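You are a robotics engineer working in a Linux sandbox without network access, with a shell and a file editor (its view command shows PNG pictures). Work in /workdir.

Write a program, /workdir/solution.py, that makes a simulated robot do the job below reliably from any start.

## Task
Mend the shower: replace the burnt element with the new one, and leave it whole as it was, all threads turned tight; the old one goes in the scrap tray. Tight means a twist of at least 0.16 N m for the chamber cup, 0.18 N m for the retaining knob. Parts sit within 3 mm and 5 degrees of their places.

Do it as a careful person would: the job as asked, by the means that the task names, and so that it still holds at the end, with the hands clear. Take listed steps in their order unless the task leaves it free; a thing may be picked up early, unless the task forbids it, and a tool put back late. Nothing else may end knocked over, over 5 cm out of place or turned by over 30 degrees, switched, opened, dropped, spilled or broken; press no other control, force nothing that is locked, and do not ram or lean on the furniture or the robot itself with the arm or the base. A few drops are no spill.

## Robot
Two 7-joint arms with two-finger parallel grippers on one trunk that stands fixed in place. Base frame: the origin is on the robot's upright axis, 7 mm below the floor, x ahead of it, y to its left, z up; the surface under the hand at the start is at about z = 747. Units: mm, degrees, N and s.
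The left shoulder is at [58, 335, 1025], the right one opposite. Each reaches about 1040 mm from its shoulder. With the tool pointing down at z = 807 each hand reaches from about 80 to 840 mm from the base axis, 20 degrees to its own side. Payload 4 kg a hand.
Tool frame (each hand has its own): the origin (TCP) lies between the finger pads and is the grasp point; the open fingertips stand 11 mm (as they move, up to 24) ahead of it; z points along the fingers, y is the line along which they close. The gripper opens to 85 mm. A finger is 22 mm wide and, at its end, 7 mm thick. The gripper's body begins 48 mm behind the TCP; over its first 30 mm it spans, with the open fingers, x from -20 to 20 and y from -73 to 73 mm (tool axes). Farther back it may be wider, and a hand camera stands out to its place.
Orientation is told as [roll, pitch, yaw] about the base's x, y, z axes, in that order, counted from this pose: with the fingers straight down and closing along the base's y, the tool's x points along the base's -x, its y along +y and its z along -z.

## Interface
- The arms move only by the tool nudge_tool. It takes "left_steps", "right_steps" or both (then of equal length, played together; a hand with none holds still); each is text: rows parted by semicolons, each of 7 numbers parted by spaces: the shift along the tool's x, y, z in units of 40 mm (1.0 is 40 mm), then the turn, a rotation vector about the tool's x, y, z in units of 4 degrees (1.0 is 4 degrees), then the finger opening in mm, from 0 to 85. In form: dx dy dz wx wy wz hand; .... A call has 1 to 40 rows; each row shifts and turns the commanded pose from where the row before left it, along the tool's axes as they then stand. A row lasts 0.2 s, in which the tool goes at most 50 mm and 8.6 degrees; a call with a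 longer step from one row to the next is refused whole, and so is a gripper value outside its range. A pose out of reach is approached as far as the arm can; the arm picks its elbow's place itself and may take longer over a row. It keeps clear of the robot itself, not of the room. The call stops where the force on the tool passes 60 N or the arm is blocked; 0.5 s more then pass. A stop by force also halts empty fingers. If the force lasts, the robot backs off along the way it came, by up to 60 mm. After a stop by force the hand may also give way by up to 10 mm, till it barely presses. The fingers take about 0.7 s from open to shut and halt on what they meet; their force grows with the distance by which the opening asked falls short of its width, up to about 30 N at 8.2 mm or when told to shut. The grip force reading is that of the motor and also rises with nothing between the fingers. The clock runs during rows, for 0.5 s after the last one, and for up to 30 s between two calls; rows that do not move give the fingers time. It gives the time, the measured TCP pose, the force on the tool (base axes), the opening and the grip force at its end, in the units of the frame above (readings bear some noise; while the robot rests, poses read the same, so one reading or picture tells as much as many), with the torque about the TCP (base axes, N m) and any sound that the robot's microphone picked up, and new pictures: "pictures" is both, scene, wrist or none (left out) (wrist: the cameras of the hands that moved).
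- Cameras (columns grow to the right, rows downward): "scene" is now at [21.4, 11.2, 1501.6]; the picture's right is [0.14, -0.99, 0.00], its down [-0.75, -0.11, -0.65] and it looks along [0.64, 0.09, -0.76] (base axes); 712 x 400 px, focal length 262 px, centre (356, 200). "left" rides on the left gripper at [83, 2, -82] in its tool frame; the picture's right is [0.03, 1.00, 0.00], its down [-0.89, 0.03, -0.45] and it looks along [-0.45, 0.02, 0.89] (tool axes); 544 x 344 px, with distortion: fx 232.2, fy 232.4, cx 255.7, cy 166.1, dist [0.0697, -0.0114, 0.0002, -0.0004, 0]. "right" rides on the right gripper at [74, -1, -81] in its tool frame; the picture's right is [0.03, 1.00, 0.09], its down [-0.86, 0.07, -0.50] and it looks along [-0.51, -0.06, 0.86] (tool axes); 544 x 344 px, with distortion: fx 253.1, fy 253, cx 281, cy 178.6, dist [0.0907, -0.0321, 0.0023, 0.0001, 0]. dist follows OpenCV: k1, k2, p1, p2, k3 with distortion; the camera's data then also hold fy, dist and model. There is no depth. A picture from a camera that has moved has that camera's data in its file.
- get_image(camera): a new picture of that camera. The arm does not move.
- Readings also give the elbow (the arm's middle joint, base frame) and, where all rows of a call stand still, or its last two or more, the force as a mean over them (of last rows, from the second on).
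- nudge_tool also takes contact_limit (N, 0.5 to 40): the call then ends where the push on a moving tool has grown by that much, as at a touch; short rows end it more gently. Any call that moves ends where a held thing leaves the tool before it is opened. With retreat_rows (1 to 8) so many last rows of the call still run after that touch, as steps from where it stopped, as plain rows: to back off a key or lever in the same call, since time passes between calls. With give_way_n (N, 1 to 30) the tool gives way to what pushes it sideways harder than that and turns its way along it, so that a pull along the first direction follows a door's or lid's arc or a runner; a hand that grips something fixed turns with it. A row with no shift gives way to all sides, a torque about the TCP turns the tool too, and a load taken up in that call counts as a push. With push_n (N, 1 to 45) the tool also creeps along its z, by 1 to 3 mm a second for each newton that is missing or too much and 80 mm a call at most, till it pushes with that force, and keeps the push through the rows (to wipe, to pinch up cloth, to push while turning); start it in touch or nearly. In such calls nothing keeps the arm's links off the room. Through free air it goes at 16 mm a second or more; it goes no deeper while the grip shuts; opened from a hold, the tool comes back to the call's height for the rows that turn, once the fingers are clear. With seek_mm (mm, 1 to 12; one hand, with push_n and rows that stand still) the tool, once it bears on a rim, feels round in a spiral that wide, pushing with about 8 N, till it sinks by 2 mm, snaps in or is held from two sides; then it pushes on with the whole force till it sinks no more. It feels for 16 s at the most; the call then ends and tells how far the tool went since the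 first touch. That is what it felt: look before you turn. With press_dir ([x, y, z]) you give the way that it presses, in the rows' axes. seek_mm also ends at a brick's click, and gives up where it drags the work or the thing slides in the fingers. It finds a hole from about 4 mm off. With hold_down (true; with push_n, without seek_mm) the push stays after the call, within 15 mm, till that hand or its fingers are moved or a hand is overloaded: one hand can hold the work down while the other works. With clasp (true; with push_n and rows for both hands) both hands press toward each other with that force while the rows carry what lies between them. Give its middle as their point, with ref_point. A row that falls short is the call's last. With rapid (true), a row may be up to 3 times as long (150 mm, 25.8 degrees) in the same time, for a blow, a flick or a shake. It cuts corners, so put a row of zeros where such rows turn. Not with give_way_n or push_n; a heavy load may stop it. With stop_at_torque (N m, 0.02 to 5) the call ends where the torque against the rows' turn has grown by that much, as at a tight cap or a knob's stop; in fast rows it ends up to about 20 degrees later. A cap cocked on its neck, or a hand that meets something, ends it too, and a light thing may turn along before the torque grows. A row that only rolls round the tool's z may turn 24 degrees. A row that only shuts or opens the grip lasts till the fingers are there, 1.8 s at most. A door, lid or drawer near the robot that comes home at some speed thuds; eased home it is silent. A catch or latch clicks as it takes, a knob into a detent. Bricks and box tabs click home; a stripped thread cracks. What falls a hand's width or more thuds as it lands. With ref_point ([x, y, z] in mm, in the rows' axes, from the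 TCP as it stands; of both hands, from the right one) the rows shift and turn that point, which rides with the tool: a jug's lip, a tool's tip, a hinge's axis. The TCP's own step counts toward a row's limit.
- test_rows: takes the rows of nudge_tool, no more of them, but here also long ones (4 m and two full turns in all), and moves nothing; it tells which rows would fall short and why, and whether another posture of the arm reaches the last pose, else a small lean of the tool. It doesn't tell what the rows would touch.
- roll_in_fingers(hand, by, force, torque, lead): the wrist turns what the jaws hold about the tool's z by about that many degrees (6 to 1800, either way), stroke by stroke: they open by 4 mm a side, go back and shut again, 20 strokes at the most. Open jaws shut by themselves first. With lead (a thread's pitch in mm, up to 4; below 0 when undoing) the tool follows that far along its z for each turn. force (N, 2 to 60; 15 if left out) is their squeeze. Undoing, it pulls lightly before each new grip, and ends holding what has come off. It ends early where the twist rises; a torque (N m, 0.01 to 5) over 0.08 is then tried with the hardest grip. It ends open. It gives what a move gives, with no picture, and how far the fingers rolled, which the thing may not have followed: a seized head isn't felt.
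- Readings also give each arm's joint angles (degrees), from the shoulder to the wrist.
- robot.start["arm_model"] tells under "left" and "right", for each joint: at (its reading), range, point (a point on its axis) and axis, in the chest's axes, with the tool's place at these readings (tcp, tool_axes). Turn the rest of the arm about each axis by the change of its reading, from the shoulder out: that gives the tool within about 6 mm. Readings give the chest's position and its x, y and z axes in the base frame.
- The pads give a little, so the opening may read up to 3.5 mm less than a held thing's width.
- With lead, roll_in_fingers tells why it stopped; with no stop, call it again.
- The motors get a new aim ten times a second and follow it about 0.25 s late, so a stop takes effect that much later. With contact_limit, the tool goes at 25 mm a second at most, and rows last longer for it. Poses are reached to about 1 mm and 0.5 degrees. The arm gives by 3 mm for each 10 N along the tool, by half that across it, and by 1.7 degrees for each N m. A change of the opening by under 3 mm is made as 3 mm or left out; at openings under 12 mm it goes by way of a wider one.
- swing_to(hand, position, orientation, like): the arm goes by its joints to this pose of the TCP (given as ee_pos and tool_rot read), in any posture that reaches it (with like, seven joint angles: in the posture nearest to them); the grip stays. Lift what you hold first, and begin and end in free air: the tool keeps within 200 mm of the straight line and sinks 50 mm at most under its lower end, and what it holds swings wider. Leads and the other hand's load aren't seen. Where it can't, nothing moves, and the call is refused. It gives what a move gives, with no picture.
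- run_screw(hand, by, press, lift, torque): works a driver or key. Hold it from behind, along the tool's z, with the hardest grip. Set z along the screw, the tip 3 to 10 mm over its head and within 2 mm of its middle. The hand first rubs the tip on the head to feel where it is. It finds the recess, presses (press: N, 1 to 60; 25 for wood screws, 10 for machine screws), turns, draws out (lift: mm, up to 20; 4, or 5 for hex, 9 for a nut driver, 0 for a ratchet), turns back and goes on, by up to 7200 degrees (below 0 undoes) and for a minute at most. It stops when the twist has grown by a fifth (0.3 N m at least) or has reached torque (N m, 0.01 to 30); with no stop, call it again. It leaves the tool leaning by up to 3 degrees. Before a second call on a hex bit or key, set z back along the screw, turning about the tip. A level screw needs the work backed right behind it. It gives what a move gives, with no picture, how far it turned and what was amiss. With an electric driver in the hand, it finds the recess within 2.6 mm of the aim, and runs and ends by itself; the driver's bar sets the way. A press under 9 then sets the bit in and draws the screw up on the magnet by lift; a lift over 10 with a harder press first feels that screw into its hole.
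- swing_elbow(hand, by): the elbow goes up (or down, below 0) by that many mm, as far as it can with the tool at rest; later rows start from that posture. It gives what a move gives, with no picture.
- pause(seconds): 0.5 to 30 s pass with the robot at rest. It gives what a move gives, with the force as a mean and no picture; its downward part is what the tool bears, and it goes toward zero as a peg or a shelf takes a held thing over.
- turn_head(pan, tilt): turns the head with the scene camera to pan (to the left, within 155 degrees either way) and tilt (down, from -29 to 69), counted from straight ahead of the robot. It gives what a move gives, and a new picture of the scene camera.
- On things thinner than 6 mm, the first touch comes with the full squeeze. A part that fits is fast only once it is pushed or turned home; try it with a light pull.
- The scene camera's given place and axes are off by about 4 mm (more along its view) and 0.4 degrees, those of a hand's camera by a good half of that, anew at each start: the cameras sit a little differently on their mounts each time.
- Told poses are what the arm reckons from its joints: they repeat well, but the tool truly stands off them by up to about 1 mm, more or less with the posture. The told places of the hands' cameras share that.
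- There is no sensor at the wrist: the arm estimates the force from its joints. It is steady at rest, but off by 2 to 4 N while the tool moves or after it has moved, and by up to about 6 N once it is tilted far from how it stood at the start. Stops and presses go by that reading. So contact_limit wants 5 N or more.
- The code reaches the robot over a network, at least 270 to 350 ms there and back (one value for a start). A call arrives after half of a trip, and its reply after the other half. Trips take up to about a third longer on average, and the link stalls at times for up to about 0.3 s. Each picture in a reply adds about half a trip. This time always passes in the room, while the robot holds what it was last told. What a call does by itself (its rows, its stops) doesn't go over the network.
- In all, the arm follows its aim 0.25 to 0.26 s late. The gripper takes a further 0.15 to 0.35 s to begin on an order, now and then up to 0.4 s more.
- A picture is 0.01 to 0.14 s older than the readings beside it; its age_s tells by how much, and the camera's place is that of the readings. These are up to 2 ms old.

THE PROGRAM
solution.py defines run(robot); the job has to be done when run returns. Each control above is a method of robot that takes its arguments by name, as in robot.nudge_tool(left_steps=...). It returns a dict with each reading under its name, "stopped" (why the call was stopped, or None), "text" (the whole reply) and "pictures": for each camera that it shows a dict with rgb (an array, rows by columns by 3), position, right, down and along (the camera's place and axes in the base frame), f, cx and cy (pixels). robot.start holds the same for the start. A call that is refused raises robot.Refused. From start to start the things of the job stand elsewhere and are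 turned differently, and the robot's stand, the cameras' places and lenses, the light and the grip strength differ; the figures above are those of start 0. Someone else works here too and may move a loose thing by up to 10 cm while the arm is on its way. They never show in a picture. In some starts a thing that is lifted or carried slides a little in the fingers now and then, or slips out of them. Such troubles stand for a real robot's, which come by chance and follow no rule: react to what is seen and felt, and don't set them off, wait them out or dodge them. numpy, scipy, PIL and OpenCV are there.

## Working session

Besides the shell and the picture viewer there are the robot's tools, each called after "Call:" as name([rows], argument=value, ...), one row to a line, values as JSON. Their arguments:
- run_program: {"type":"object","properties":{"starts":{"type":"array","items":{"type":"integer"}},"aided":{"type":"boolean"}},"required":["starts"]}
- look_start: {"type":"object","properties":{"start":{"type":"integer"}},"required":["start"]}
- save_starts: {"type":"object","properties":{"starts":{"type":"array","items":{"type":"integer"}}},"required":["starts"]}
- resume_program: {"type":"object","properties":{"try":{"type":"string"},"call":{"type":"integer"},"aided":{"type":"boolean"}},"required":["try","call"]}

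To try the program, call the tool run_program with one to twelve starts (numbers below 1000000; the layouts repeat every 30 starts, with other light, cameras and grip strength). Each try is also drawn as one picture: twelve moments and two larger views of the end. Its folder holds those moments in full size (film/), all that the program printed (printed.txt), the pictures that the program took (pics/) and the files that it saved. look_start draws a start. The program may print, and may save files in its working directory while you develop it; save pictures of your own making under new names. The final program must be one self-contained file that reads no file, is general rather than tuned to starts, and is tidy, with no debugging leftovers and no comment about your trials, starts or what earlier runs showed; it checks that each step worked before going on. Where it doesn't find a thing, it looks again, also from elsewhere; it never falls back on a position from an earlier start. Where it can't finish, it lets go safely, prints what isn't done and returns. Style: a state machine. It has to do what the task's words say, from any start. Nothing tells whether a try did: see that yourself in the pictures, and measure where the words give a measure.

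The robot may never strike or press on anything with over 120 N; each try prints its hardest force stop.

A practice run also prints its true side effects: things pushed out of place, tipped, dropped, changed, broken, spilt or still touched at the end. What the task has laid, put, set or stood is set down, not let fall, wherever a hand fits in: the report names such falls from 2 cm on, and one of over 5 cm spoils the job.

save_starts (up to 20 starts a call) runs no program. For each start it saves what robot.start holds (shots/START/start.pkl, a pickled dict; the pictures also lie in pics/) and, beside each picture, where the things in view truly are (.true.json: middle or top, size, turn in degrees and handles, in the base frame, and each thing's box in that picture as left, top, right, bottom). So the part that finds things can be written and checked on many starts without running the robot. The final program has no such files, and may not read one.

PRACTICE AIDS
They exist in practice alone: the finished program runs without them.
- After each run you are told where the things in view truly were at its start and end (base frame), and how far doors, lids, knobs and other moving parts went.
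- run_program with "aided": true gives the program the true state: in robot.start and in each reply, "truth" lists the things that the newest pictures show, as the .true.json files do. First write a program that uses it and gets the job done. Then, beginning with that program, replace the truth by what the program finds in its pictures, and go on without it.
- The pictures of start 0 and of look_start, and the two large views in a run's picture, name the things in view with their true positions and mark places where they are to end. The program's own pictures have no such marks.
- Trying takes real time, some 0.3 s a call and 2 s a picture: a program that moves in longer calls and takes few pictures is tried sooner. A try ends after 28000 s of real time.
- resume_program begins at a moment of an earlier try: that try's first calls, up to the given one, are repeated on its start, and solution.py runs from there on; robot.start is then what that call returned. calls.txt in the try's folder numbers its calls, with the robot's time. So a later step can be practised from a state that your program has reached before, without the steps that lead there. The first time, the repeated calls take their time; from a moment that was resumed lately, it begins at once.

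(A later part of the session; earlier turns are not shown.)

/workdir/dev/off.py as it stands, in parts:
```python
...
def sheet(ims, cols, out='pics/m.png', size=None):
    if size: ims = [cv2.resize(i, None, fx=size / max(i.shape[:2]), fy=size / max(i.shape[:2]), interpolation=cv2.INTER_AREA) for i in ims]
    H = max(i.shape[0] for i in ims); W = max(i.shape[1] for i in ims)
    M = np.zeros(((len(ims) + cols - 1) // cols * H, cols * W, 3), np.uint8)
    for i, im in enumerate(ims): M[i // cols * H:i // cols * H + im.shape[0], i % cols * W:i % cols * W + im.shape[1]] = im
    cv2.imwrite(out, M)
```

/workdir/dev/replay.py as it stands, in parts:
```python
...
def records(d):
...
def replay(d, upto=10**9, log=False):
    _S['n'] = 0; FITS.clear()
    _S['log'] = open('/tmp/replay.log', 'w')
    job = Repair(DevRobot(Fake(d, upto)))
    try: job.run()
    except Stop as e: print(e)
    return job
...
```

```bash
cd /workdir && f=runs/037_start198/log.txt; n=$(grep -n "STATE close_shower" $f | head -1 | cut -d: -f1); m=$(grep -n "not where it was" $f | head -1 | cut -d: -f1); grep "survey" $f | cut -c1-140; sed -n "$n,${m}p" $f | grep -v "get_image\|track\|shows" | sed "s/ j \[[^]]*\]//; s/'press_dir': \[[^]]*\], //" | cut -c1-290
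```

```text
[17 49] survey [618.5  -36.17 900.76] scale 0.957 0.957 D 118.7 [0.32 2.43 1.08] [272.66 268.02 251.47] sup 0.93  
[32 84] survey [618.28 -36.47 901.4 ] scale 0.972 0.973 D 120.6 [ 1.4  -2.46 -1.18] [237.93 232.27 224.12] sup 0.88  
[211 564] STATE close_shower
[212 568]   . nudge r 15  p [618.1, -35.8, 951.5] r [-0.2, 0.1, 128.1] F [-2.6, 1.0, 0.2] Tz -0.21 w 85.1 0.1 
[214 571]   . nudge r 8  p [618.0, -36.5, 950.6] r [0.2, 0.0, -72.0] F [-0.2, -0.1, -0.2] Tz -0.15 w 85.1 0.0 
[215 571] see_shower [ 0.13 -0.08  1.05] sup 1.00 holes 0 
[216 581]   . nudge r 38  p [679.7, -297.0, 886.7] r [-0.2, -0.1, 148.4] F [-1.1, 1.5, -0.7] Tz -0.01 w 85.1 0.1 
[218 586]   . nudge r 16  p [680.2, -296.9, 886.9] r [-0.2, 0.0, 58.4] F [-1.8, -0.1, 0.8] Tz -0.2 w 85.1 0.1 
[219 586] measure cup [ 680.09 -298.66  798.6 ] [0. 0. 1.] sup 0.80 holes 0 [0.72, 0.69] 
[220 588]   . nudge r 1  p [680.1, -297.0, 886.6] r [-0.2, 0.0, 58.5] F [-1.8, 0.0, 0.9] Tz -0.2 w 67.3 0.1 
[221 591]   . nudge r 8  p [679.7, -298.3, 838.7] r [0.0, 0.1, 93.0] F [-0.1, 0.2, -0.1] Tz -0.11 w 67.3 0.0 
[222 594]   . nudge r 10 {'contact_limit': 6.0} p [680.6, -298.9, 808.6] r [0.0, 0.1, 92.9] F [-0.7, -0.5, 2.0] Tz -0.18 w 67.3 0.0 
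[223 596]   . nudge r 1  p [680.7, -298.8, 809.1] r [0.0, 0.1, 93.0] F [-0.6, -0.8, 1.3] Tz -0.19 w 47.2 36.1 
[223 596] shut cup w-width -0.1 off [-0.19  0.6  10.5 ]
[224 598]   . nudge r 1  p [680.6, -298.8, 809.0] r [0.0, 0.1, 93.0] F [-0.7, -0.8, 1.6] Tz -0.18 w 63.4 0.2 
[225 600]   . nudge r 5  p [680.3, -299.4, 809.2] r [0.1, 0.0, -177.1] F [-0.3, 1.2, -1.1] Tz -0.15 w 63.4 0.0 
[226 601]   . nudge r 1  p [681.0, -298.2, 808.8] r [0.1, 0.0, -177.1] F [0.4, -0.1, -0.2] Tz -0.15 w 63.4 0.0 
[227 603]   . nudge r 1  p [680.9, -298.6, 808.8] r [0.0, 0.0, -177.1] F [-0.3, -0.3, 0.0] Tz -0.17 w 47.2 35.8 
[227 603] shut cup w-width -0.1 off [-0.21  0.02 10.2 ]
[228 610]   . nudge r 29  p [618.4, -36.7, 935.4] r [0.0, 0.2, -2.4] F [0.3, -1.2, 0.6] Tz -0.19 w 46.5 33.6 
[229 610]   . nudge r 1  p [618.5, -37.0, 935.7] r [0.0, 0.1, -2.5] F [0.3, -1.1, 0.3] Tz -0.19 w 46.5 33.8 
[230 618]   . nudge r 37 {'contact_limit': 6.0} p [618.1, -36.3, 878.4] r [-0.1, 0.1, -2.5] F [-0.5, -0.4, 0.4] Tz -0.11 w 46.5 33.6 CONTACT
[231 619]   . nudge r 8 {'contact_limit': 6.0} p [618.1, -36.3, 878.4] r [-0.1, 0.1, -2.5] F [-0.7, -0.1, 0.2] Tz -0.12 w 46.5 34.0 CONTACT
[231 619] offer cup over 10.4 foot off [-0.19  0.5   0.  ]
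[232 637]   . nudge r 8 {'push_n': 8, 'seek_mm': 5} p [618.0, -36.4, 878.0] r [0.8, -0.2, -6.0] F [-5.4, -4.9, 12.3] Tz -0.14 w 46.5 34.3  the right tool went since the first touch: [-0.1, -0.1, -0.3]
[232 637] offer sought cup over 10.0 foot off [0.04 1.12 0.  ]
[233 638]   . nudge r 8 {'contact_limit': 6.0} p [618.0, -36.4, 878.0] r [0.7, -0.2, -6.0] F [-2.9, -1.4, 1.6] Tz -0.22 w 46.5 34.0 CONTACT
[234 640]   . nudge r 8 {'contact_limit': 6.0} p [618.1, -36.4, 878.0] r [0.7, 0.0, -6.0] F [-3.5, -2.1, 1.8] Tz -0.24 w 46.5 34.1 CONTACT
[235 642]   . nudge r 20 {'contact_limit': 12.0} p [618.1, -36.3, 878.0] r [0.7, 0.1, -6.1] F [-3.0, -2.2, -1.9] Tz -0.28 w 46.5 34.0 CONTACT
[236 644]   . nudge r 20 {'contact_limit': 12.0} p [618.1, -36.1, 878.0] r [0.6, 0.3, -8.4] F [-2.8, -6.2, -4.2] Tz -0.24 w 46.5 33.6 CONTACT
[237 645]   . nudge r 20 {'contact_limit': 12.0} p [618.2, -36.1, 878.0] r [0.6, 0.5, -7.1] F [-4.2, -3.7, -5.2] Tz -0.14 w 46.5 34.1 CONTACT
[238 647]   . nudge r 20 {'contact_limit': 12.0} p [618.2, -36.1, 878.0] r [0.6, 0.5, -6.8] F [-4.0, -2.5, -4.3] Tz -0.25 w 46.5 34.1 CONTACT
[239 648]   . nudge r 1 {'contact_limit': 6.0} p [618.2, -36.1, 878.0] r [0.6, 0.5, -6.8] F [-5.8, -4.3, -2.7] Tz -0.24 w 46.5 33.9 
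[239 648] PRINT close_shower: the cup does not come off the shower with a light pull
[240 650]   . nudge r 1  p [618.3, -36.0, 878.4] r [0.6, 0.4, -6.8] F [0.2, 1.2, 0.0] Tz -0.07 w 66.7 0.0 
[241 652]   . nudge r 3  p [619.4, -35.5, 912.5] r [1.1, 0.1, -6.8] F [0.1, 0.3, 1.2] Tz -0.25 w 66.7 0.0 
[242 660]   . nudge r 40  p [435.2, -383.2, 1020.5] r [-0.2, -0.3, -176.5] F [0.5, 1.2, -0.6] Tz -0.23 w 66.7 0.1 
[243 662]   . nudge r 5  p [417.9, -417.0, 1031.2] r [0.0, -0.1, 165.4] F [-1.3, 2.1, -0.3] Tz -0.18 w 66.7 0.1 
[244 663]   . nudge r 1  p [418.1, -416.9, 1031.1] r [0.0, -0.2, 165.4] F [-1.3, 2.3, -0.5] Tz -0.19 w 66.7 0.0 
[245 664]   . nudge r 1  p [420.1, -419.8, 1029.8] r [0.0, -0.2, 165.9] F [-2.6, 1.5, -0.1] Tz -0.12 w 66.7 0.0 
[246 668]   . swing r 1  p [419.9, -419.8, 1029.8] r [-0.2, -0.2, 165.9] F [-0.4, -0.1, -0.2] Tz -0.16 w 66.7 0.1 
[246 668] STATE close_shower
[247 674]   . nudge r 28  p [618.4, -36.9, 952.2] r [-0.1, -0.2, -72.4] F [-1.4, -1.3, 0.8] Tz -0.13 w 66.7 0.1 
[248 676]   . nudge r 1  p [618.4, -37.2, 951.4] r [0.0, -0.2, -72.4] F [-1.4, -0.5, 1.7] Tz -0.11 w 85.1 0.0 
[250 680]   . nudge r 8  p [618.2, -36.8, 952.1] r [-0.1, 0.2, 127.7] F [0.8, -0.1, -0.1] Tz -0.13 w 85.1 0.0 
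[251 680] see_shower [-0.3   0.22  0.75] sup 1.00 holes 0 
[252 682]   . nudge r 1  p [618.4, -37.1, 951.9] r [0.0, 0.2, 127.9] F [0.9, -0.1, 0.0] Tz -0.13 w 67.3 0.1 
[253 685]   . nudge r 13  p [618.2, -36.8, 898.8] r [-0.1, 0.2, 57.9] F [-3.8, 0.9, 0.5] Tz -0.08 w 67.3 0.0 
[254 688]   . nudge r 10 {'contact_limit': 6.0} p [618.8, -36.9, 869.2] r [-0.1, 0.1, 57.9] F [0.0, -0.1, 3.1] Tz 0.05 w 67.3 0.0 
[255 690]   . nudge r 1  p [618.1, -36.5, 869.2] r [0.0, 0.1, 57.6] F [1.5, 2.8, 1.3] Tz 0.08 w 47.2 36.0 
[255 690] shut cup w-width -0.1 off [ 0.05 -0.06 11.39]
[256 694]   . nudge r 21  p [619.0, -24.1, 871.8] r [-0.1, 1.0, -126.2] F [8.2, 4.9, -0.9] Tz -0.23 w 0.0 26.4 stopped in row 13 (right hand): the held thing left the tool; the commanded pose is now the measured one
[257 696]   . nudge r 8 {'contact_limit': 6.0} p [617.3, -22.5, 875.5] r [-0.2, 0.9, -125.9] F [0.9, 1.9, 1.5] Tz -0.28 w 0.0 26.2 stopped in row 5 (right hand): the held thing left the tool; the commanded pose is now the measured one
[257 696] unscrew h 2.9 rise 3.7
[258 697]   . nudge r 1  p [617.2, -22.4, 871.6] r [-0.2, 0.7, -126.1] F [2.2, 0.7, 1.4] Tz -0.1 w 0.0 25.7 
[259 699]   . nudge r 1  p [617.1, -22.4, 871.4] r [-0.2, 0.7, -126.1] F [1.8, 0.6, 1.2] Tz -0.1 w 61.7 0.1 
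[260 703]   . nudge r 15  p [616.2, -39.9, 872.7] r [0.0, 0.5, 57.6] F [-3.9, -6.8, 1.3] Tz -0.09 w 61.7 0.0 
[261 705]   . nudge r 1  p [616.0, -35.1, 872.1] r [0.2, 0.3, 57.6] F [-0.4, 1.2, 0.5] Tz 0.0 w 0.0 29.0 
[262 710]   . nudge r 21  p [616.4, -35.1, 874.0] r [-0.2, 0.2, -2.0] F [-0.1, 0.0, -0.2] Tz -0.23 w 0.0 28.7 
[263 713]   . nudge r 8 {'contact_limit': 6.0} p [615.8, -35.1, 882.7] r [-0.2, 0.2, -2.0] F [0.6, 0.0, -3.2] Tz -0.26 w 0.0 28.7 
[263 713] unscrew h 5.1 rise 8.7
[264 717]   . nudge r 15 {'contact_limit': 12.0} p [616.3, -35.1, 926.5] r [-0.2, 0.2, -2.0] F [-1.1, -0.6, -2.0] Tz -0.28 w 0.0 29.4 
[264 717] PRINT close_shower: the cup slipped out of the fingers
[265 719]   . nudge r 1  p [616.3, -35.3, 926.2] r [-0.2, 0.2, -2.0] F [-1.2, -0.3, -2.2] Tz -0.28 w 20.1 0.1 
[266 720]   . nudge r 3  p [615.9, -34.7, 961.9] r [-0.2, 0.2, -2.0] F [-1.3, -0.3, -1.0] Tz -0.35 w 20.1 0.1 
[267 729]   . nudge r 40  p [431.8, -394.8, 1026.0] r [-0.1, 0.0, 179.5] F [-1.1, 0.3, 0.7] Tz -0.22 w 20.1 0.0 
[268 731]   . nudge r 4  p [419.4, -418.8, 1030.3] r [-0.1, -0.1, 166.2] F [-1.5, 0.1, 2.1] Tz -0.21 w 20.1 0.0 
[269 732]   . swing r 1  p [420.3, -420.3, 1030.0] r [-0.1, -0.1, 165.7] F [-2.3, -0.6, 1.3] Tz -0.17 w 20.1 0.1 
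[269 732] STATE close_shower
[270 736]   . nudge r 15  p [618.5, -36.2, 940.1] r [-0.1, 0.0, -152.3] F [-1.0, -1.5, -1.4] Tz -0.17 w 20.1 0.1 
[271 737]   . nudge r 1  p [618.4, -36.4, 940.1] r [-0.1, 0.0, -152.3] F [-1.0, -1.4, -1.5] Tz -0.17 w 0.0 28.9 
[272 742]   . nudge r 20 {'contact_limit': 6.0} p [618.6, -36.6, 910.2] r [-0.1, 0.0, -152.3] F [-2.0, 1.0, -0.2] Tz -0.08 w 0.0 29.2 
[273 744]   . nudge r 5  p [618.1, -36.7, 950.0] r [0.0, 0.1, -135.0] F [0.3, -1.1, -0.4] Tz -0.17 w 0.0 29.4 
[274 746]   . nudge r 1  p [618.1, -36.8, 949.9] r [0.0, 0.1, -135.1] F [0.3, -0.9, -0.2] Tz -0.17 w 85.1 0.0 
[276 749]   . nudge r 5  p [618.0, -36.7, 950.4] r [0.1, 0.1, -120.0] F [-0.2, 0.3, -0.2] Tz -0.25 w 85.1 0.1 
[278 752]   . nudge r 12  p [654.0, -150.8, 959.0] r [-0.2, 0.1, -163.1] F [-1.6, -0.6, 1.8] Tz -0.13 w 85.1 0.0 
[280 758]   . nudge r 20  p [510.7, 85.2, 891.0] r [0.0, 0.0, -93.6] F [1.0, 0.1, 0.2] Tz -0.12 w 85.1 0.0 
[282 761]   . nudge r 5  p [511.0, 85.3, 891.1] r [0.0, 0.0, -108.4] F [-0.6, 1.4, 0.4] Tz -0.1 w 85.1 0.1 
[284 767]   . nudge r 18  p [419.6, -420.4, 1030.7] r [-0.1, 0.3, 165.9] F [-1.5, 2.1, -0.3] Tz -0.21 w 85.1 0.0 
[285 770]   . nudge l 15  p [653.3, 77.3, 959.5] r [0.0, 0.1, 156.9] F [-0.9, 0.9, 0.3] Tz 0.08 w 85.1 0.1 
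[287 775]   . nudge l 15  p [419.7, 420.1, 1028.7] r [0.1, 0.1, -166.3] F [0.0, -0.9, -0.6] Tz 0.09 w 85.1 0.1 
[288 780]   . nudge r 19  p [590.6, 10.3, 954.9] r [-0.1, -0.2, -104.7] F [-0.2, -0.4, 1.4] Tz -0.1 w 85.1 0.1 
[290 785]   . nudge r 16  p [591.0, 9.5, 955.1] r [0.1, 0.0, -14.5] F [-0.3, 1.9, 1.5] Tz 0.04 w 85.1 0.0 
[291 785] measure cup [596.02  12.04 876.37] [0. 0. 1.] sup 0.45 holes 0 [0.48, 0.45] 
[292 788]   . nudge r 5  p [590.5, 9.5, 955.3] r [-0.1, -0.1, 0.5] F [-1.0, 1.3, 0.7] Tz -0.27 w 85.1 0.2 
[294 795]   . nudge r 21  p [590.8, 9.7, 955.6] r [0.0, -0.2, -119.7] F [0.7, -0.6, 0.2] Tz -0.33 w 85.1 0.2 
[295 795] measure cup [598.54  10.77 877.32] [-0.56  0.1   0.82] sup 0.56 holes 0 [0.46, 0.45] 
[296 798]   . nudge r 5  p [590.6, 10.3, 954.9] r [0.1, -0.1, -104.7] F [-0.4, -0.2, 0.9] Tz -0.18 w 85.1 0.1 
[298 804]   . nudge r 16  p [591.2, 10.0, 955.9] r [0.1, -0.2, -14.7] F [-1.5, 0.7, -0.2] Tz -0.2 w 85.1 0.1 
[299 804] measure cup [596.42  11.84 876.49] [0. 0. 1.] sup 0.49 holes 0 [0.45, 0.45] 
[300 807]   . nudge r 5  p [591.3, 10.1, 955.4] r [0.1, 0.2, 0.6] F [-0.7, 0.4, -0.4] Tz -0.23 w 85.1 0.1 
[302 813]   . nudge r 21  p [591.4, 9.7, 955.5] r [-0.1, 0.2, -119.6] F [0.5, 0.0, -0.7] Tz -0.24 w 85.1 0.1 
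[303 813] measure cup [598.36  11.33 878.14] [-0.57 -0.09  0.82] sup 0.45 holes 0 [0.45, 0.47] 
[304 816]   . nudge r 5  p [590.9, 10.1, 955.9] r [0.0, -0.2, -104.6] F [0.2, 0.4, 0.0] Tz -0.03 w 85.1 0.1 
[306 822]   . nudge r 16  p [590.9, 10.3, 955.4] r [0.0, 0.1, -14.4] F [0.4, 0.2, -0.4] Tz -0.26 w 85.1 0.1 
[307 822] measure cup [596.27  12.09 881.83] [0. 0. 1.] sup 0.48 holes 0 [0.44, 0.45] 
[308 825]   . nudge r 5  p [590.9, 10.4, 955.2] r [0.0, 0.1, 0.5] F [0.5, -0.3, 1.0] Tz -0.06 w 85.1 0.1 
[310 831]   . nudge r 21  p [590.8, 10.4, 955.1] r [0.1, 0.1, -119.7] F [0.0, 0.5, 0.5] Tz -0.19 w 85.1 0.2 
[311 831] measure cup [594.5   10.69 878.8 ] [0. 0. 1.] sup 0.43 holes 0 [0.47, 0.45] 
[312 835]   . nudge r 8  p [523.8, -152.4, 959.1] r [-0.1, 0.3, -159.3] F [-1.6, 0.3, 0.6] Tz -0.11 w 85.1 0.1 
[314 838]   . nudge r 9  p [526.4, 64.3, 958.5] r [0.2, -0.1, -139.8] F [-1.0, 0.6, -2.2] Tz -0.2 w 85.1 0.1 
[316 842]   . nudge r 9  p [597.3, 4.1, 950.5] r [-0.2, -0.1, -107.8] F [-1.7, 0.9, 0.3] Tz -0.11 w 85.1 0.1 
[318 847]   . nudge r 16  p [597.6, 3.6, 950.2] r [-0.1, 0.0, -17.9] F [-2.4, -0.8, 0.3] Tz -0.13 w 85.1 0.0 
[319 847] measure cup [594.86  11.68 880.33] [0. 0. 1.] sup 0.47 holes 0 [0.47, 0.46] 
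[320 851]   . nudge r 5  p [597.5, 3.8, 949.8] r [0.0, 0.0, -2.8] F [-1.0, 0.3, 1.3] Tz -0.12 w 85.1 0.1 
[322 857]   . nudge r 21  p [597.8, 4.2, 950.7] r [0.0, 0.0, -122.7] F [0.3, 0.2, 1.6] Tz -0.16 w 85.1 0.0 
[323 857] measure cup [594.97  11.27 878.82] [0. 0. 1.] sup 0.41 holes 0 [0.46, 0.48] 
[324 861]   . nudge r 5  p [579.9, 41.6, 892.6] r [-0.1, -0.1, -108.9] F [0.3, -0.9, -0.5] Tz -0.12 w 85.1 0.0 
[326 866]   . nudge r 16  p [580.1, 41.0, 893.1] r [-0.1, 0.2, -18.8] F [-1.4, -0.5, 0.3] Tz -0.19 w 85.1 0.0 
[327 866] measure cup [608.3  -10.68 841.79] [0.98 0.2  0.  ] sup 0.30 holes 0 [0.48, 0.43] 
[328 870]   . nudge r 5  p [580.0, 41.2, 893.1] r [0.0, 0.1, -4.2] F [-0.6, -0.4, -0.1] Tz -0.12 w 85.1 0.0 
[330 876]   . nudge r 21  p [580.0, 40.9, 893.1] r [-0.1, 0.0, -123.8] F [-0.1, -1.5, 0.2] Tz -0.07 w 85.1 0.1 
[331 876] measure cup [595.47  11.06 864.03] [0. 0. 1.] sup 0.67 holes 0 [0.47, 0.38] 
[332 879]   . nudge r 1  p [580.1, 40.8, 893.1] r [-0.1, 0.0, -123.8] F [-0.2, -1.5, 0.3] Tz -0.07 w 67.3 0.1 
[333 883]   . nudge r 19  p [596.1, 11.3, 905.3] r [0.2, 0.0, -27.4] F [-0.3, -0.2, 0.1] Tz -0.13 w 67.3 0.2 
[334 886]   . nudge r 11 {'contact_limit': 6.0} p [595.4, 11.0, 875.8] r [0.2, 0.0, -27.5] F [-1.2, 0.4, -0.7] Tz -0.08 w 67.3 0.1 
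[335 888]   . nudge r 1  p [595.7, 12.0, 875.6] r [0.2, 0.0, -27.5] F [-0.6, 2.5, -0.2] Tz -0.13 w 46.9 35.4 
[335 888] shut cup w-width -0.4 off [-0.23 -0.98 11.57]
[336 890]   . nudge r 1  p [595.6, 11.2, 875.6] r [0.2, 0.0, -27.5] F [-1.6, 0.7, -1.8] Tz -0.18 w 63.7 0.1 
[337 892]   . nudge r 5  p [595.8, 11.5, 875.9] r [0.1, -0.1, -117.4] F [-0.8, -0.1, 2.1] Tz -0.17 w 63.7 0.0 
[338 893]   . nudge r 1  p [595.6, 12.3, 875.6] r [0.2, -0.1, -117.3] F [-1.5, 0.0, 0.6] Tz -0.22 w 63.7 0.0 
[339 896]   . nudge r 1  p [596.1, 12.1, 875.7] r [0.2, -0.1, -117.3] F [-0.1, -0.1, 1.1] Tz -0.29 w 46.9 35.0 
[339 896] shut cup w-width -0.4 off [-0.25 -0.12 11.67]
[340 901]   . nudge r 22  p [618.4, -36.6, 937.9] r [0.2, 0.1, -2.2] F [1.0, 0.1, 0.7] Tz -0.03 w 46.5 35.9  heard: pop
[341 902]   . nudge r 1  p [618.3, -36.5, 937.7] r [0.2, 0.1, -2.3] F [0.8, 0.2, 0.8] Tz -0.03 w 46.5 35.1 
[342 905]   . nudge r 37 {'contact_limit': 6.0} p [618.8, -36.1, 919.6] r [0.2, 0.1, -2.3] F [-0.2, 0.8, 1.2] Tz 0.04 w 46.5 35.1 CONTACT
[343 907]   . nudge r 28 {'contact_limit': 6.0} p [618.6, -35.9, 919.6] r [0.2, 0.1, -2.3] F [-0.9, 0.4, 2.0] Tz -0.12 w 46.5 35.2 CONTACT
[343 907] offer cup over 50.1 foot off [0.59 0.78 0.  ]
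[344 924]   . nudge r 8 {'push_n': 8, 'seek_mm': 5} p [613.5, -36.5, 919.3] r [0.5, 0.0, -2.2] F [-0.6, -0.3, 8.7] Tz -0.24 w 46.5 34.9  the right tool went since the first touch: [-5.7, -0.2, -0.3]
[344 924] offer sought cup over 49.8 foot off [-4.42  0.44  0.  ]
[345 926]   . nudge r 28 {'contact_limit': 6.0} p [613.1, -35.4, 918.8] r [0.3, -0.2, -2.2] F [-1.7, -0.4, 2.0] Tz -0.25 w 46.5 34.9 CONTACT
[346 929]   . nudge r 28 {'contact_limit': 6.0} p [612.5, -36.1, 909.0] r [0.4, -0.1, -2.2] F [0.5, 1.4, 2.0] Tz -0.19 w 46.9 35.4 CONTACT
[347 931]   . nudge r 23 {'contact_limit': 6.0} p [612.9, -34.6, 908.1] r [0.4, 0.0, -2.2] F [-0.8, 0.1, 2.8] Tz -0.17 w 46.9 36.0 CONTACT
[348 934]   . nudge r 10 {'contact_limit': 12.0} p [612.3, -36.4, 937.9] r [0.4, -0.1, -2.2] F [-0.2, 1.1, 0.2] Tz -0.24 w 46.9 35.9 
[348 934] PRINT close_shower: the cup does not find its way in
[349 937]   . nudge r 11  p [596.7, -217.4, 834.9] r [-0.1, -0.4, -17.3] F [-1.4, 1.2, -1.2] Tz -0.1 w 46.9 35.6 
[350 938]   . nudge r 1  p [597.6, -217.1, 834.6] r [-0.1, -0.4, -17.2] F [-1.1, 0.0, -0.3] Tz -0.1 w 46.9 35.8 
[351 941]   . nudge r 21 {'contact_limit': 6.0} p [597.1, -216.1, 813.2] r [-0.1, -0.4, -17.2] F [0.3, 1.3, 2.5] Tz -0.19 w 46.9 35.8 CONTACT
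[352 943]   . nudge r 11 {'contact_limit': 6.0} p [597.1, -216.0, 813.2] r [-0.1, -0.4, -17.2] F [0.5, 1.2, 2.7] Tz -0.17 w 46.9 35.5 CONTACT
[352 943] set_down cup dz 4.3
[353 944]   . nudge r 1  p [597.1, -216.0, 813.2] r [-0.1, -0.4, -17.2] F [0.5, 1.2, 2.6] Tz -0.17 w 66.7 0.1 
[354 946]   . nudge r 3  p [596.9, -216.6, 848.5] r [-0.1, -0.4, -17.2] F [0.8, 0.6, 0.6] Tz -0.34 w 66.7 0.0 
[355 947]   . nudge r 1  p [596.5, -216.4, 848.4] r [-0.1, -0.4, -17.2] F [0.4, 0.2, 1.2] Tz -0.27 w 85.1 0.0 
[356 949]   . nudge r 3  p [596.8, -216.1, 883.5] r [-0.1, -0.4, -17.2] F [-0.4, -0.1, -0.6] Tz -0.17 w 85.1 0.0 
[357 956]   . nudge r 34  p [419.4, -419.6, 1030.5] r [0.0, 0.2, 166.1] F [-0.5, -1.0, 0.1] Tz -0.27 w 85.1 0.0 
[358 960]   . swing r 1  p [419.9, -420.1, 1029.8] r [-0.1, -0.3, 165.8] F [-0.9, -0.2, -0.4] Tz -0.19 w 85.1 0.0 
[358 960] STATE close_shower
[359 967]   . nudge r 28  p [617.8, -36.6, 951.9] r [-0.3, -0.1, -72.2] F [1.0, -0.6, 1.1] Tz -0.25 w 85.1 0.1 
[361 970]   . nudge r 8  p [617.6, -36.3, 952.0] r [-0.2, 0.0, 127.5] F [0.1, 0.3, 0.6] Tz -0.22 w 85.1 0.1 
[362 970] see_shower [-10.6    4.48   0.6 ] sup 0.27 holes 0 
[362 970] PRINT close_shower: the shower is not where it was
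```

```bash
cd /workdir && ls runs/037_start198/pics | grep png | tr '\n' ' ' | cut -c1-1500; grep -c get_image runs/037_start198/log.txt; cat > /tmp/t.py <<'EOF'
exec(open('/workdir/dev/replay.py').read())
R=records('runs/037_start198')
ims=[cv2.imread(list(R[n][2]['pictures'].values())[0]['rgb']) for n in (215,249,251,275,325,360)]
sheet(ims,3)
EOF
python3 /tmp/t.py
```

```text
000_left.png 000_right.png 000_scene.png 005_scene.png 008_left.png 010_left.png 013_left.png 016_left.png 028_right.png 031_right.png 033_right.png 036_right.png 047_right.png 049_right.png 052_right.png 069_right.png 071_right.png 074_right.png 077_right.png 131_right.png 141_right.png 144_right.png 159_right.png 162_right.png 193_right.png 195_right.png 199_left.png 201_left.png 209_left.png 219_left.png 222_right.png 224_right.png 226_right.png 229_right.png 255_right.png 257_right.png 260_right.png 262_right.png 294_right.png 296_right.png 322_right.png 324_right.png 326_right.png 328_right.png 330_right.png 334_left.png 337_right.png 339_right.png 341_right.png 343_right.png 345_right.png 347_right.png 349_right.png 352_right.png 354_right.png 356_right.png 358_right.png 360_right.png 362_right.png 364_right.png 366_right.png 368_right.png 370_right.png 373_right.png 375_right.png 377_right.png 379_right.png 381_right.png 412_right.png 414_right.png 420_right.png 422_right.png 429_right.png 431_right.png 437_right.png 439_right.png 445_right.png 447_right.png 
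74
```

View /workdir/pics/m.png

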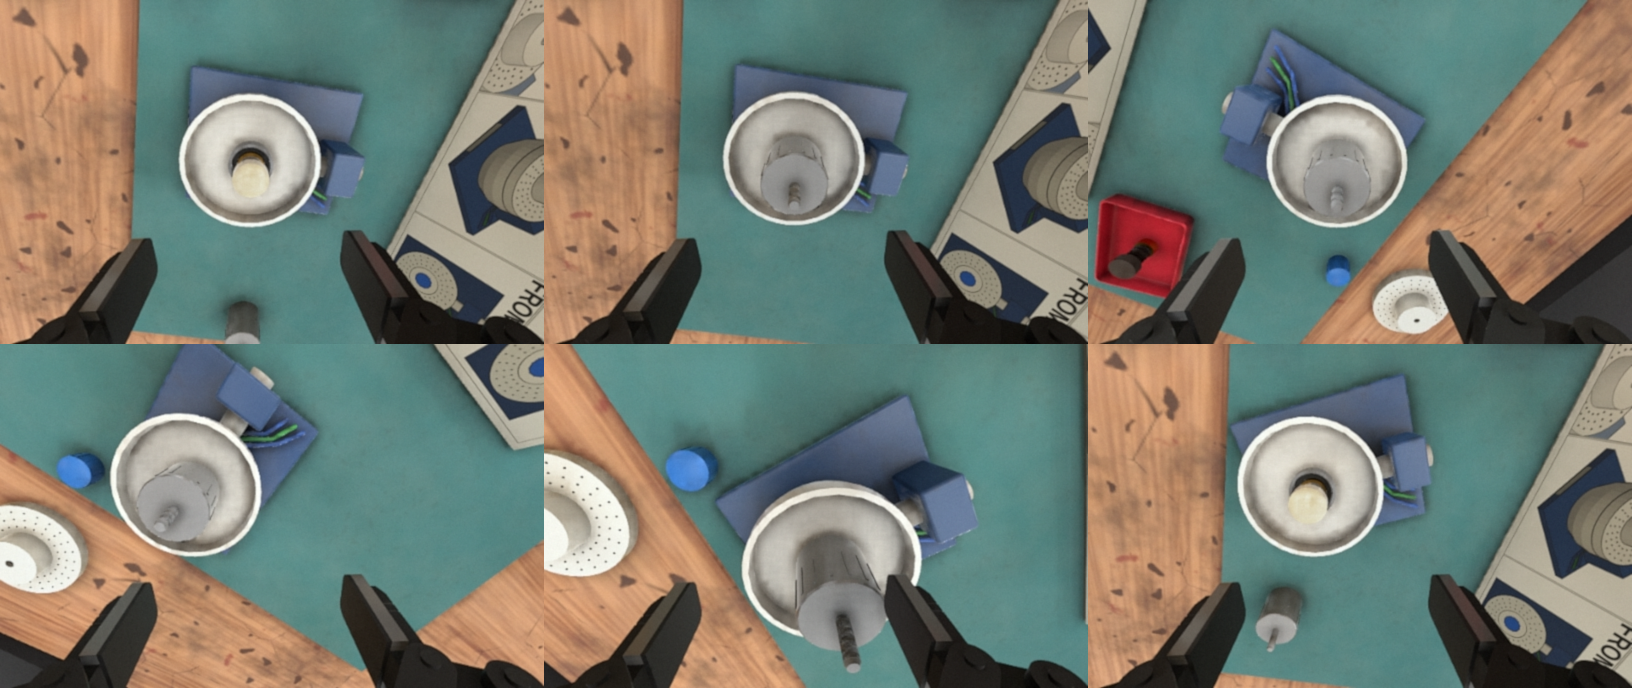

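```bash
cd /workdir && ls src dev && wc -l src/* && cat src/80_job.py
```

```text
dev:
build.py
cal.py
e1.py
e10.py
e11.py
e12.py
e2.py
e3.py
e4.py
e5.py
e6.py
e7.py
e8.py
e9.py
el.pkl
fix.pkl
hooks.py
kin.py
l
lg.sh
lib0.py
mont.py
off.py
replay.py
s4.pkl
sub.py
tg.py
tg2.py
tl.py
tm.py
tm1.py
tma
ts.py
tw.py
x1.py
x_drop.py
x_layknob.py
x_quiet.py

src:
10_head.py
20_shapes.py
30_vision.py
40_finding.py
50_bench.py
60_arm.py
70_skills.py
80_job.py
  130 src/10_head.py
  112 src/20_shapes.py
  228 src/30_vision.py
  144 src/40_finding.py
  139 src/50_bench.py
  238 src/60_arm.py
  455 src/70_skills.py
  331 src/80_job.py
 1777 total
# ---------------------------------------------------------------- the job

class Repair:
    """The state machine. Each state does one step, checks it, and returns the next state."""

    TRIES, PATIENCE = 8, 30     # setbacks put up with: of one state in a row, and in all
    HEAD_TURNS = ((0, 52), (12, 46), (-12, 58), (25, 52), (-25, 52))

    def __init__(self, robot):
        self.robot, self.bench = robot, Bench()
        self.parts = self.bench.parts
        self.hands = [Hand(robot, side, self.bench) for side in ("left", "right")]
        self.working = self.hands[0]
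        self.state = self.look_around
        self.setbacks, self.patience = Counter(), self.PATIENCE
        self.scale = 1.0
        self.aside = []         # what has been taken off the shower, in that order
        self.undone = ["take the burnt element out and put it in the scrap tray",
                       "fit the new element", "leave the shower closed and tight"]

    def run(self):
        redo = {self.check_tray: self.scrap_burnt_element, self.check_new_element: self.fit_new_element}
        self.state = dbg_resume(self) or self.state  #dbg
        while self.state:
            dbg_state(self.state.__name__, self)  #dbg
            try:
                following = self.state()
                self.setbacks[self.state], self.state = 0, following
            except (Setback, self.robot.Refused) as trouble:
                print(f"{self.state.__name__}: {trouble}")
                self.setbacks[self.state] += 1
                self.patience -= 1
                self.recover()
                given_up = self.setbacks[self.state] >= self.TRIES or not self.patience
                self.state = None if given_up else redo.get(self.state, self.state)
        print("Not done: " + "; ".join(self.undone) if self.undone else "The shower is mended.")

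    # ---- states

    def look_around(self):
        """Find the mat, the shower and the tray, and let each hand measure the shower."""
        tries = self.setbacks[self.look_around]
        for hand in self.hands:
            hand.swing_home()
        scene = self.scene(tries)
        self.bench.see_mat(scene, ROUGH_HEIGHT)
        guesses = spot(scene, SHOWER, level_ground(ROUGH_HEIGHT))
        if not guesses:
            raise Setback("the shower is not in view")
        rough = Pose(guesses[0].p)
        self.map_bench(scene, rough, 0.0)
        for hand in self.hands:
            views = self.use(hand).survey()
        self.scale = np.mean([hand.scale for hand in self.hands])
        seen = fit([scene], SHOWER.scaled(self.scale), rough, 10, 0, reaches=(3, 2, 2)).pose
        rays = [unit(pose.out(Z * PLATE_SEAT) - scene.camera.p) for pose in (seen, hand.shower)]
        scene.camera = scene.camera.turned(turn_onto(*rays), scene.camera.p)
        self.bench.see_mat(scene, hand.shower.p[2])
        self.map_bench(scene, hand.shower, stand_direction(views, hand.shower, self.scale))
        return self.stand_new_element

    def stand_new_element(self):
        """Find the new element and stand it on its foot, ready to be taken."""
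        if "new element" not in self.parts:
            away_from_tray = unit(self.bench.shower.p - self.bench.tray.pose.p)
            self.parts["new element"] = Part("new element", self.scale, self.bench.shower.shifted(away_from_tray * 200))
            self.parts["new element"].lost = True
        self.stand_up(self.parts["new element"])
        return self.open_shower

    def open_shower(self):
        """Take off what is on top and put it aside, until the burnt element shows."""
        if self.stray():
            return self.clear_away
        hand, cup = self.use(self.nearest(self.bench.shower.p)), self.parts.get("cup")
        top = hand.see_shower() or ("cup" if cup and cup.mounted else "burnt element")
        if top == "burnt element" and cup and self.parts["plate"].mounted:
            self.join_cover().lost = True
            return self.clear_away
        stack = self.stack()
        part = self.parts.get(top, stack[0])
        part.mount(hand.shower)
        if top == "burnt element":
            self.aside = stack
            return self.scrap_burnt_element
        hand.take_off(part)
        self.put_aside(hand)
        return self.open_shower

    def clear_away(self):
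        """Find a part that has slipped, stand it up, and take it out of the way."""
        part = self.stray()
        if part:
            hand = self.stand_up(part)
            if self.stray() is part:
                hand.take(part)
                hand.draw_out()
                self.put_aside(hand)
        return self.open_shower

    def scrap_burnt_element(self):
        """Pull the burnt element and set it down in the tray."""
        hand, part = self.use(self.nearest(self.bench.tray.pose.p)), self.parts["burnt element"]
        if hand.see_shower() == part.name and part.mounted:
            part.mount(hand.shower)
            hand.lift_off(part, hand.lean_for(part.grip_point + Z * 30))
        else:
            self.find(part, hand)
            if self.in_tray(part):
                return self.check_tray
            self.stand_up(part, hand)
            self.use(hand).take(part)
            hand.draw_out()
        self.see_tray(hand)
        tray = self.bench.tray
        floor = level(tray.pose.p) + Z * tray.floor
        poses = [Pose(floor, turn(Z * yaw)) for yaw in range(0, 360, 15)]

        def awkward(pose):
            wanted = pose.shifted(Z * 15) @ hand.held.inverse()
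            tool = hand.leant(wanted)
            return (hand.room(tool) < 0, not hand.is_easy(tool), hand.room(tool, 30) < -20,
                    20 * angle_between(tool.axis, wanted.axis) + abs(hand.roll_of(tool)))

        hand.set_down(min(poses, key=awkward))
        return self.check_tray

    def check_tray(self):
        hand, part = self.use(self.nearest(self.bench.tray.pose.p)), self.parts["burnt element"]
        view = self.see_tray(hand)
        poses = self.bench.spot(view, part, part.pose, lambda place: self.bench.tray.gap(place) < 0)
        if poses:
            part.pose = poses[0]
        else:
            self.find(part)
        if not self.in_tray(part):
            raise Setback("the burnt element is not in the tray")
        self.undone.pop(0)
        return self.fit_new_element

    def fit_new_element(self):
        """Push the new element into the socket."""
        part = self.parts["new element"]
        if part.mounted and self.working.snapped:
            return self.check_new_element
        self.use(self.nearest(part.pose.p)).see_shower()
        hand = self.stand_up(part)
        if self.bench.off_axis(part) < OPEN_SHOWER.radius:
            hand.lift_off(part, hand.lean_for(part.grip_point + Z * 35))
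            hand.put_aside()
            hand = self.stand_up(part)
        lean = hand.lean_for(hand.shower.out(Z * (part.seat + part.shape.height + 35)))
        hand.take(part, lean)
        hand.heard = ""
        hand.offer(0.0)
        hand.press(PUSH_HOME[0])
        dbg('pushed', 'over %.1f' % hand.over_seat(), hand.heard)  #dbg
        part.mount(hand.shower)
        hand.let_go()
        return self.check_new_element

    def check_new_element(self):
        """It has to have snapped in, and to stand at its height."""
        hand, part = self.working, self.parts["new element"]
        top = part.pose.out(Z * part.shape.height)
        for force in PUSH_HOME[1:]:
            proud = hand.touch(top, None if hand.snapped else force) - top[2]
            if hand.snapped and abs(proud) < 3:
                self.undone.pop(0)
                return self.close_shower
        raise Setback(f"the new element is not home, it stands {proud:.1f} mm proud")

    def close_shower(self):
        """Put back the last thing taken off, turn it tight, and feel that it sits at its height."""
        hand, part = self.use(self.nearest(self.bench.shower.p)), self.aside[-1]
        if not part.lost:
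            hand.see_shower()
        if part.mounted:
            hand.take_off(part)
            hand.put_aside()
        hand = self.stand_up(part, hand)
        hand.take(part)
        hand.offer(-ROLL if part.pitch else 0.0)
        hand.load = None
        part.mount(hand.shower)
        if part.pitch:
            twist = hand.screw_down(part)
            print(f"The {part.name} took a twist of {twist:.2f} N m.")
        hand.let_go()
        if part.pitch:
            top = part.pose.out(Z * part.shape.height)
            proud = hand.touch(top) - top[2]
            if abs(proud) > 1.8:
                raise Setback(f"the {part.name} is tight {proud:.1f} mm off its seat")
        self.aside.pop()
        return self.close_shower if self.aside else self.check_shower

    def check_shower(self):
        if self.use(self.nearest(self.bench.shower.p)).see_shower() != "knob":
            raise Setback("the shower does not look whole")
        self.undone.pop(0)
        return self.withdraw

    def withdraw(self):
        for hand in self.hands:
            hand.go_home()
        return None

    # ---- helpers

    def nearest(self, point):
        return min(self.hands, key=lambda hand: length(point - hand.shoulder))

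    def use(self, hand):
        """The hand, once the other one is out of its way."""
        for other in self.hands:
            if other is not hand:
                other.go_home()
        self.working = hand
        return hand

    def hand_for(self, point, preferred=None):
        """The preferred hand if the point is well within its reach, else the nearest one."""
        if preferred and preferred.is_easy(preferred.stance(point)) and not preferred.lean_for(point + Z * 120):
            return self.use(preferred)
        return self.use(self.nearest(point))

    def find(self, part, preferred=None):
        """Measure the part where it is expected, or else search all round. Returns the hand over it."""
        hand = self.hand_for(part.pose.p, preferred)
        if not part.lost and hand.measure(part, part.pose):
            return hand
        if self.bench.off_axis(part) < 30 and hand.find_on_seat(part):
            return hand
        part.lost, mistaken = True, []
        lookouts = self.bench.lookouts(wide=self.setbacks[self.state] % 3 == 2)
        for point in sorted(lookouts, key=lambda point: length(point - part.pose.p)):
            view = self.hand_for(point, preferred).look_over(point, 200)
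            for _ in range(3):
                guesses = self.bench.spot(view, part, None, lambda place: all(
                    length(level(place - wrong)) > 30 for wrong in mistaken))
                if not guesses:
                    break
                if self.hand_for(guesses[0].p, preferred).measure(part, guesses[0]):
                    return self.working
                mistaken.append(guesses[0].out(Z * part.shape.height / 2))
        raise Setback(f"the {part.name} is nowhere to be seen")

    def stand_up(self, part, preferred=None):
        """Find the part and leave it standing upright. Returns the hand over it."""
        tries = self.setbacks[self.state]
        hand = preferred if tries < 3 else self.hands[tries % 2]
        for _ in range(5):
            hand = self.find(part, hand)
            if part.upright:
                return hand
            hand.turn_up(part, (12, 2) if tries % 3 == 2 else (6, 2))
        raise Setback(f"the {part.name} won't stand up")

    def scene(self, tries=0):
        pan, tilt = self.HEAD_TURNS[tries % len(self.HEAD_TURNS)]
        return View(self.robot.turn_head(pan=pan, tilt=tilt)["pictures"]["scene"])

    def map_bench(self, scene, shower, direction):
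        self.bench.set_shower(shower, self.scale, direction)
        self.bench.see_leaflet(scene)
        if not self.bench.see_tray(scene):
            raise Setback("the scrap tray is not in view")
        for name in ("burnt element", "cup", "plate", "knob"):
            self.parts[name] = Part(name, self.scale, shower)
            self.parts[name].mount(shower)
        dbg('bench', shower.p, direction, 'mat', self.bench.mat.pose.p, self.bench.mat.half, 'leaflet gap %.0f' % self.bench.leaflet.gap(shower.p), self.bench.leaflet.half, truth('clamped shower body'))  #dbg

    def see_tray(self, hand):
        """Look at the tray from close by, as it may have been moved. Returns the view."""
        for tries in range(3):
            view = hand.look_over(self.bench.tray.pose.p, 130)
            if self.bench.see_tray(view):
                return view
            hand.go_home()
            self.bench.see_tray(self.scene(tries))
        raise Setback("the scrap tray is not in view")

    def stack(self):
        """The parts that close the shower, from the top down."""
        return [self.parts[name] for name in ("cover", "knob", "plate", "cup") if name in self.parts]

    def stray(self):
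        """A part that is off the shower but not safely put aside, or None."""
        return next((part for part in self.stack()
                     if not part.mounted and (part.lost or self.bench.off_axis(part) < 150)), None)

    def in_tray(self, part):
        return self.bench.tray.gap(part.middle) < -12

    def cover_pose(self):
        return self.parts["knob"].pose @ Pose(Z * (CUP_SEAT - KNOB_SEAT) * self.scale)

    def put_aside(self, hand):
        """Undoing the knob may undo the cup's thread instead; then the spray holes hang under the knob."""
        if hand.load.name == "knob":
            found = fit([hand.look()], COVER.scaled(self.scale), self.cover_pose(), (2, 2, 6), 2,
                        reaches=(14, 8, 4, 2, 2))
            dbg('came along', found.holes, found.pose.p - self.cover_pose().p)  #dbg
            if found.holes > 20:
                hand.hold(self.join_cover())
        hand.put_aside()

    def join_cover(self):
        self.parts["cover"] = Part("cover", self.scale, self.cover_pose())
        for name in ("cup", "plate", "knob"):
            del self.parts[name]
        return self.parts["cover"]

    def recover(self):
        """After a setback: set down what is held, open the fingers and take the hand out of the way."""
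        hand = self.working
        steps = [hand.put_aside] if hand.load else []
        if self.parts:
            steps += [hand.let_go, hand.go_home, hand.swing_home]
        for step in steps:
            try:
                step()
            except (Setback, self.robot.Refused) as trouble:
                print(f"freeing the {hand.side} hand: {trouble}")


def run(robot):
    robot = DevRobot(robot)  #dbg
    Repair(robot).run()
    dbg_end()  #dbg
```

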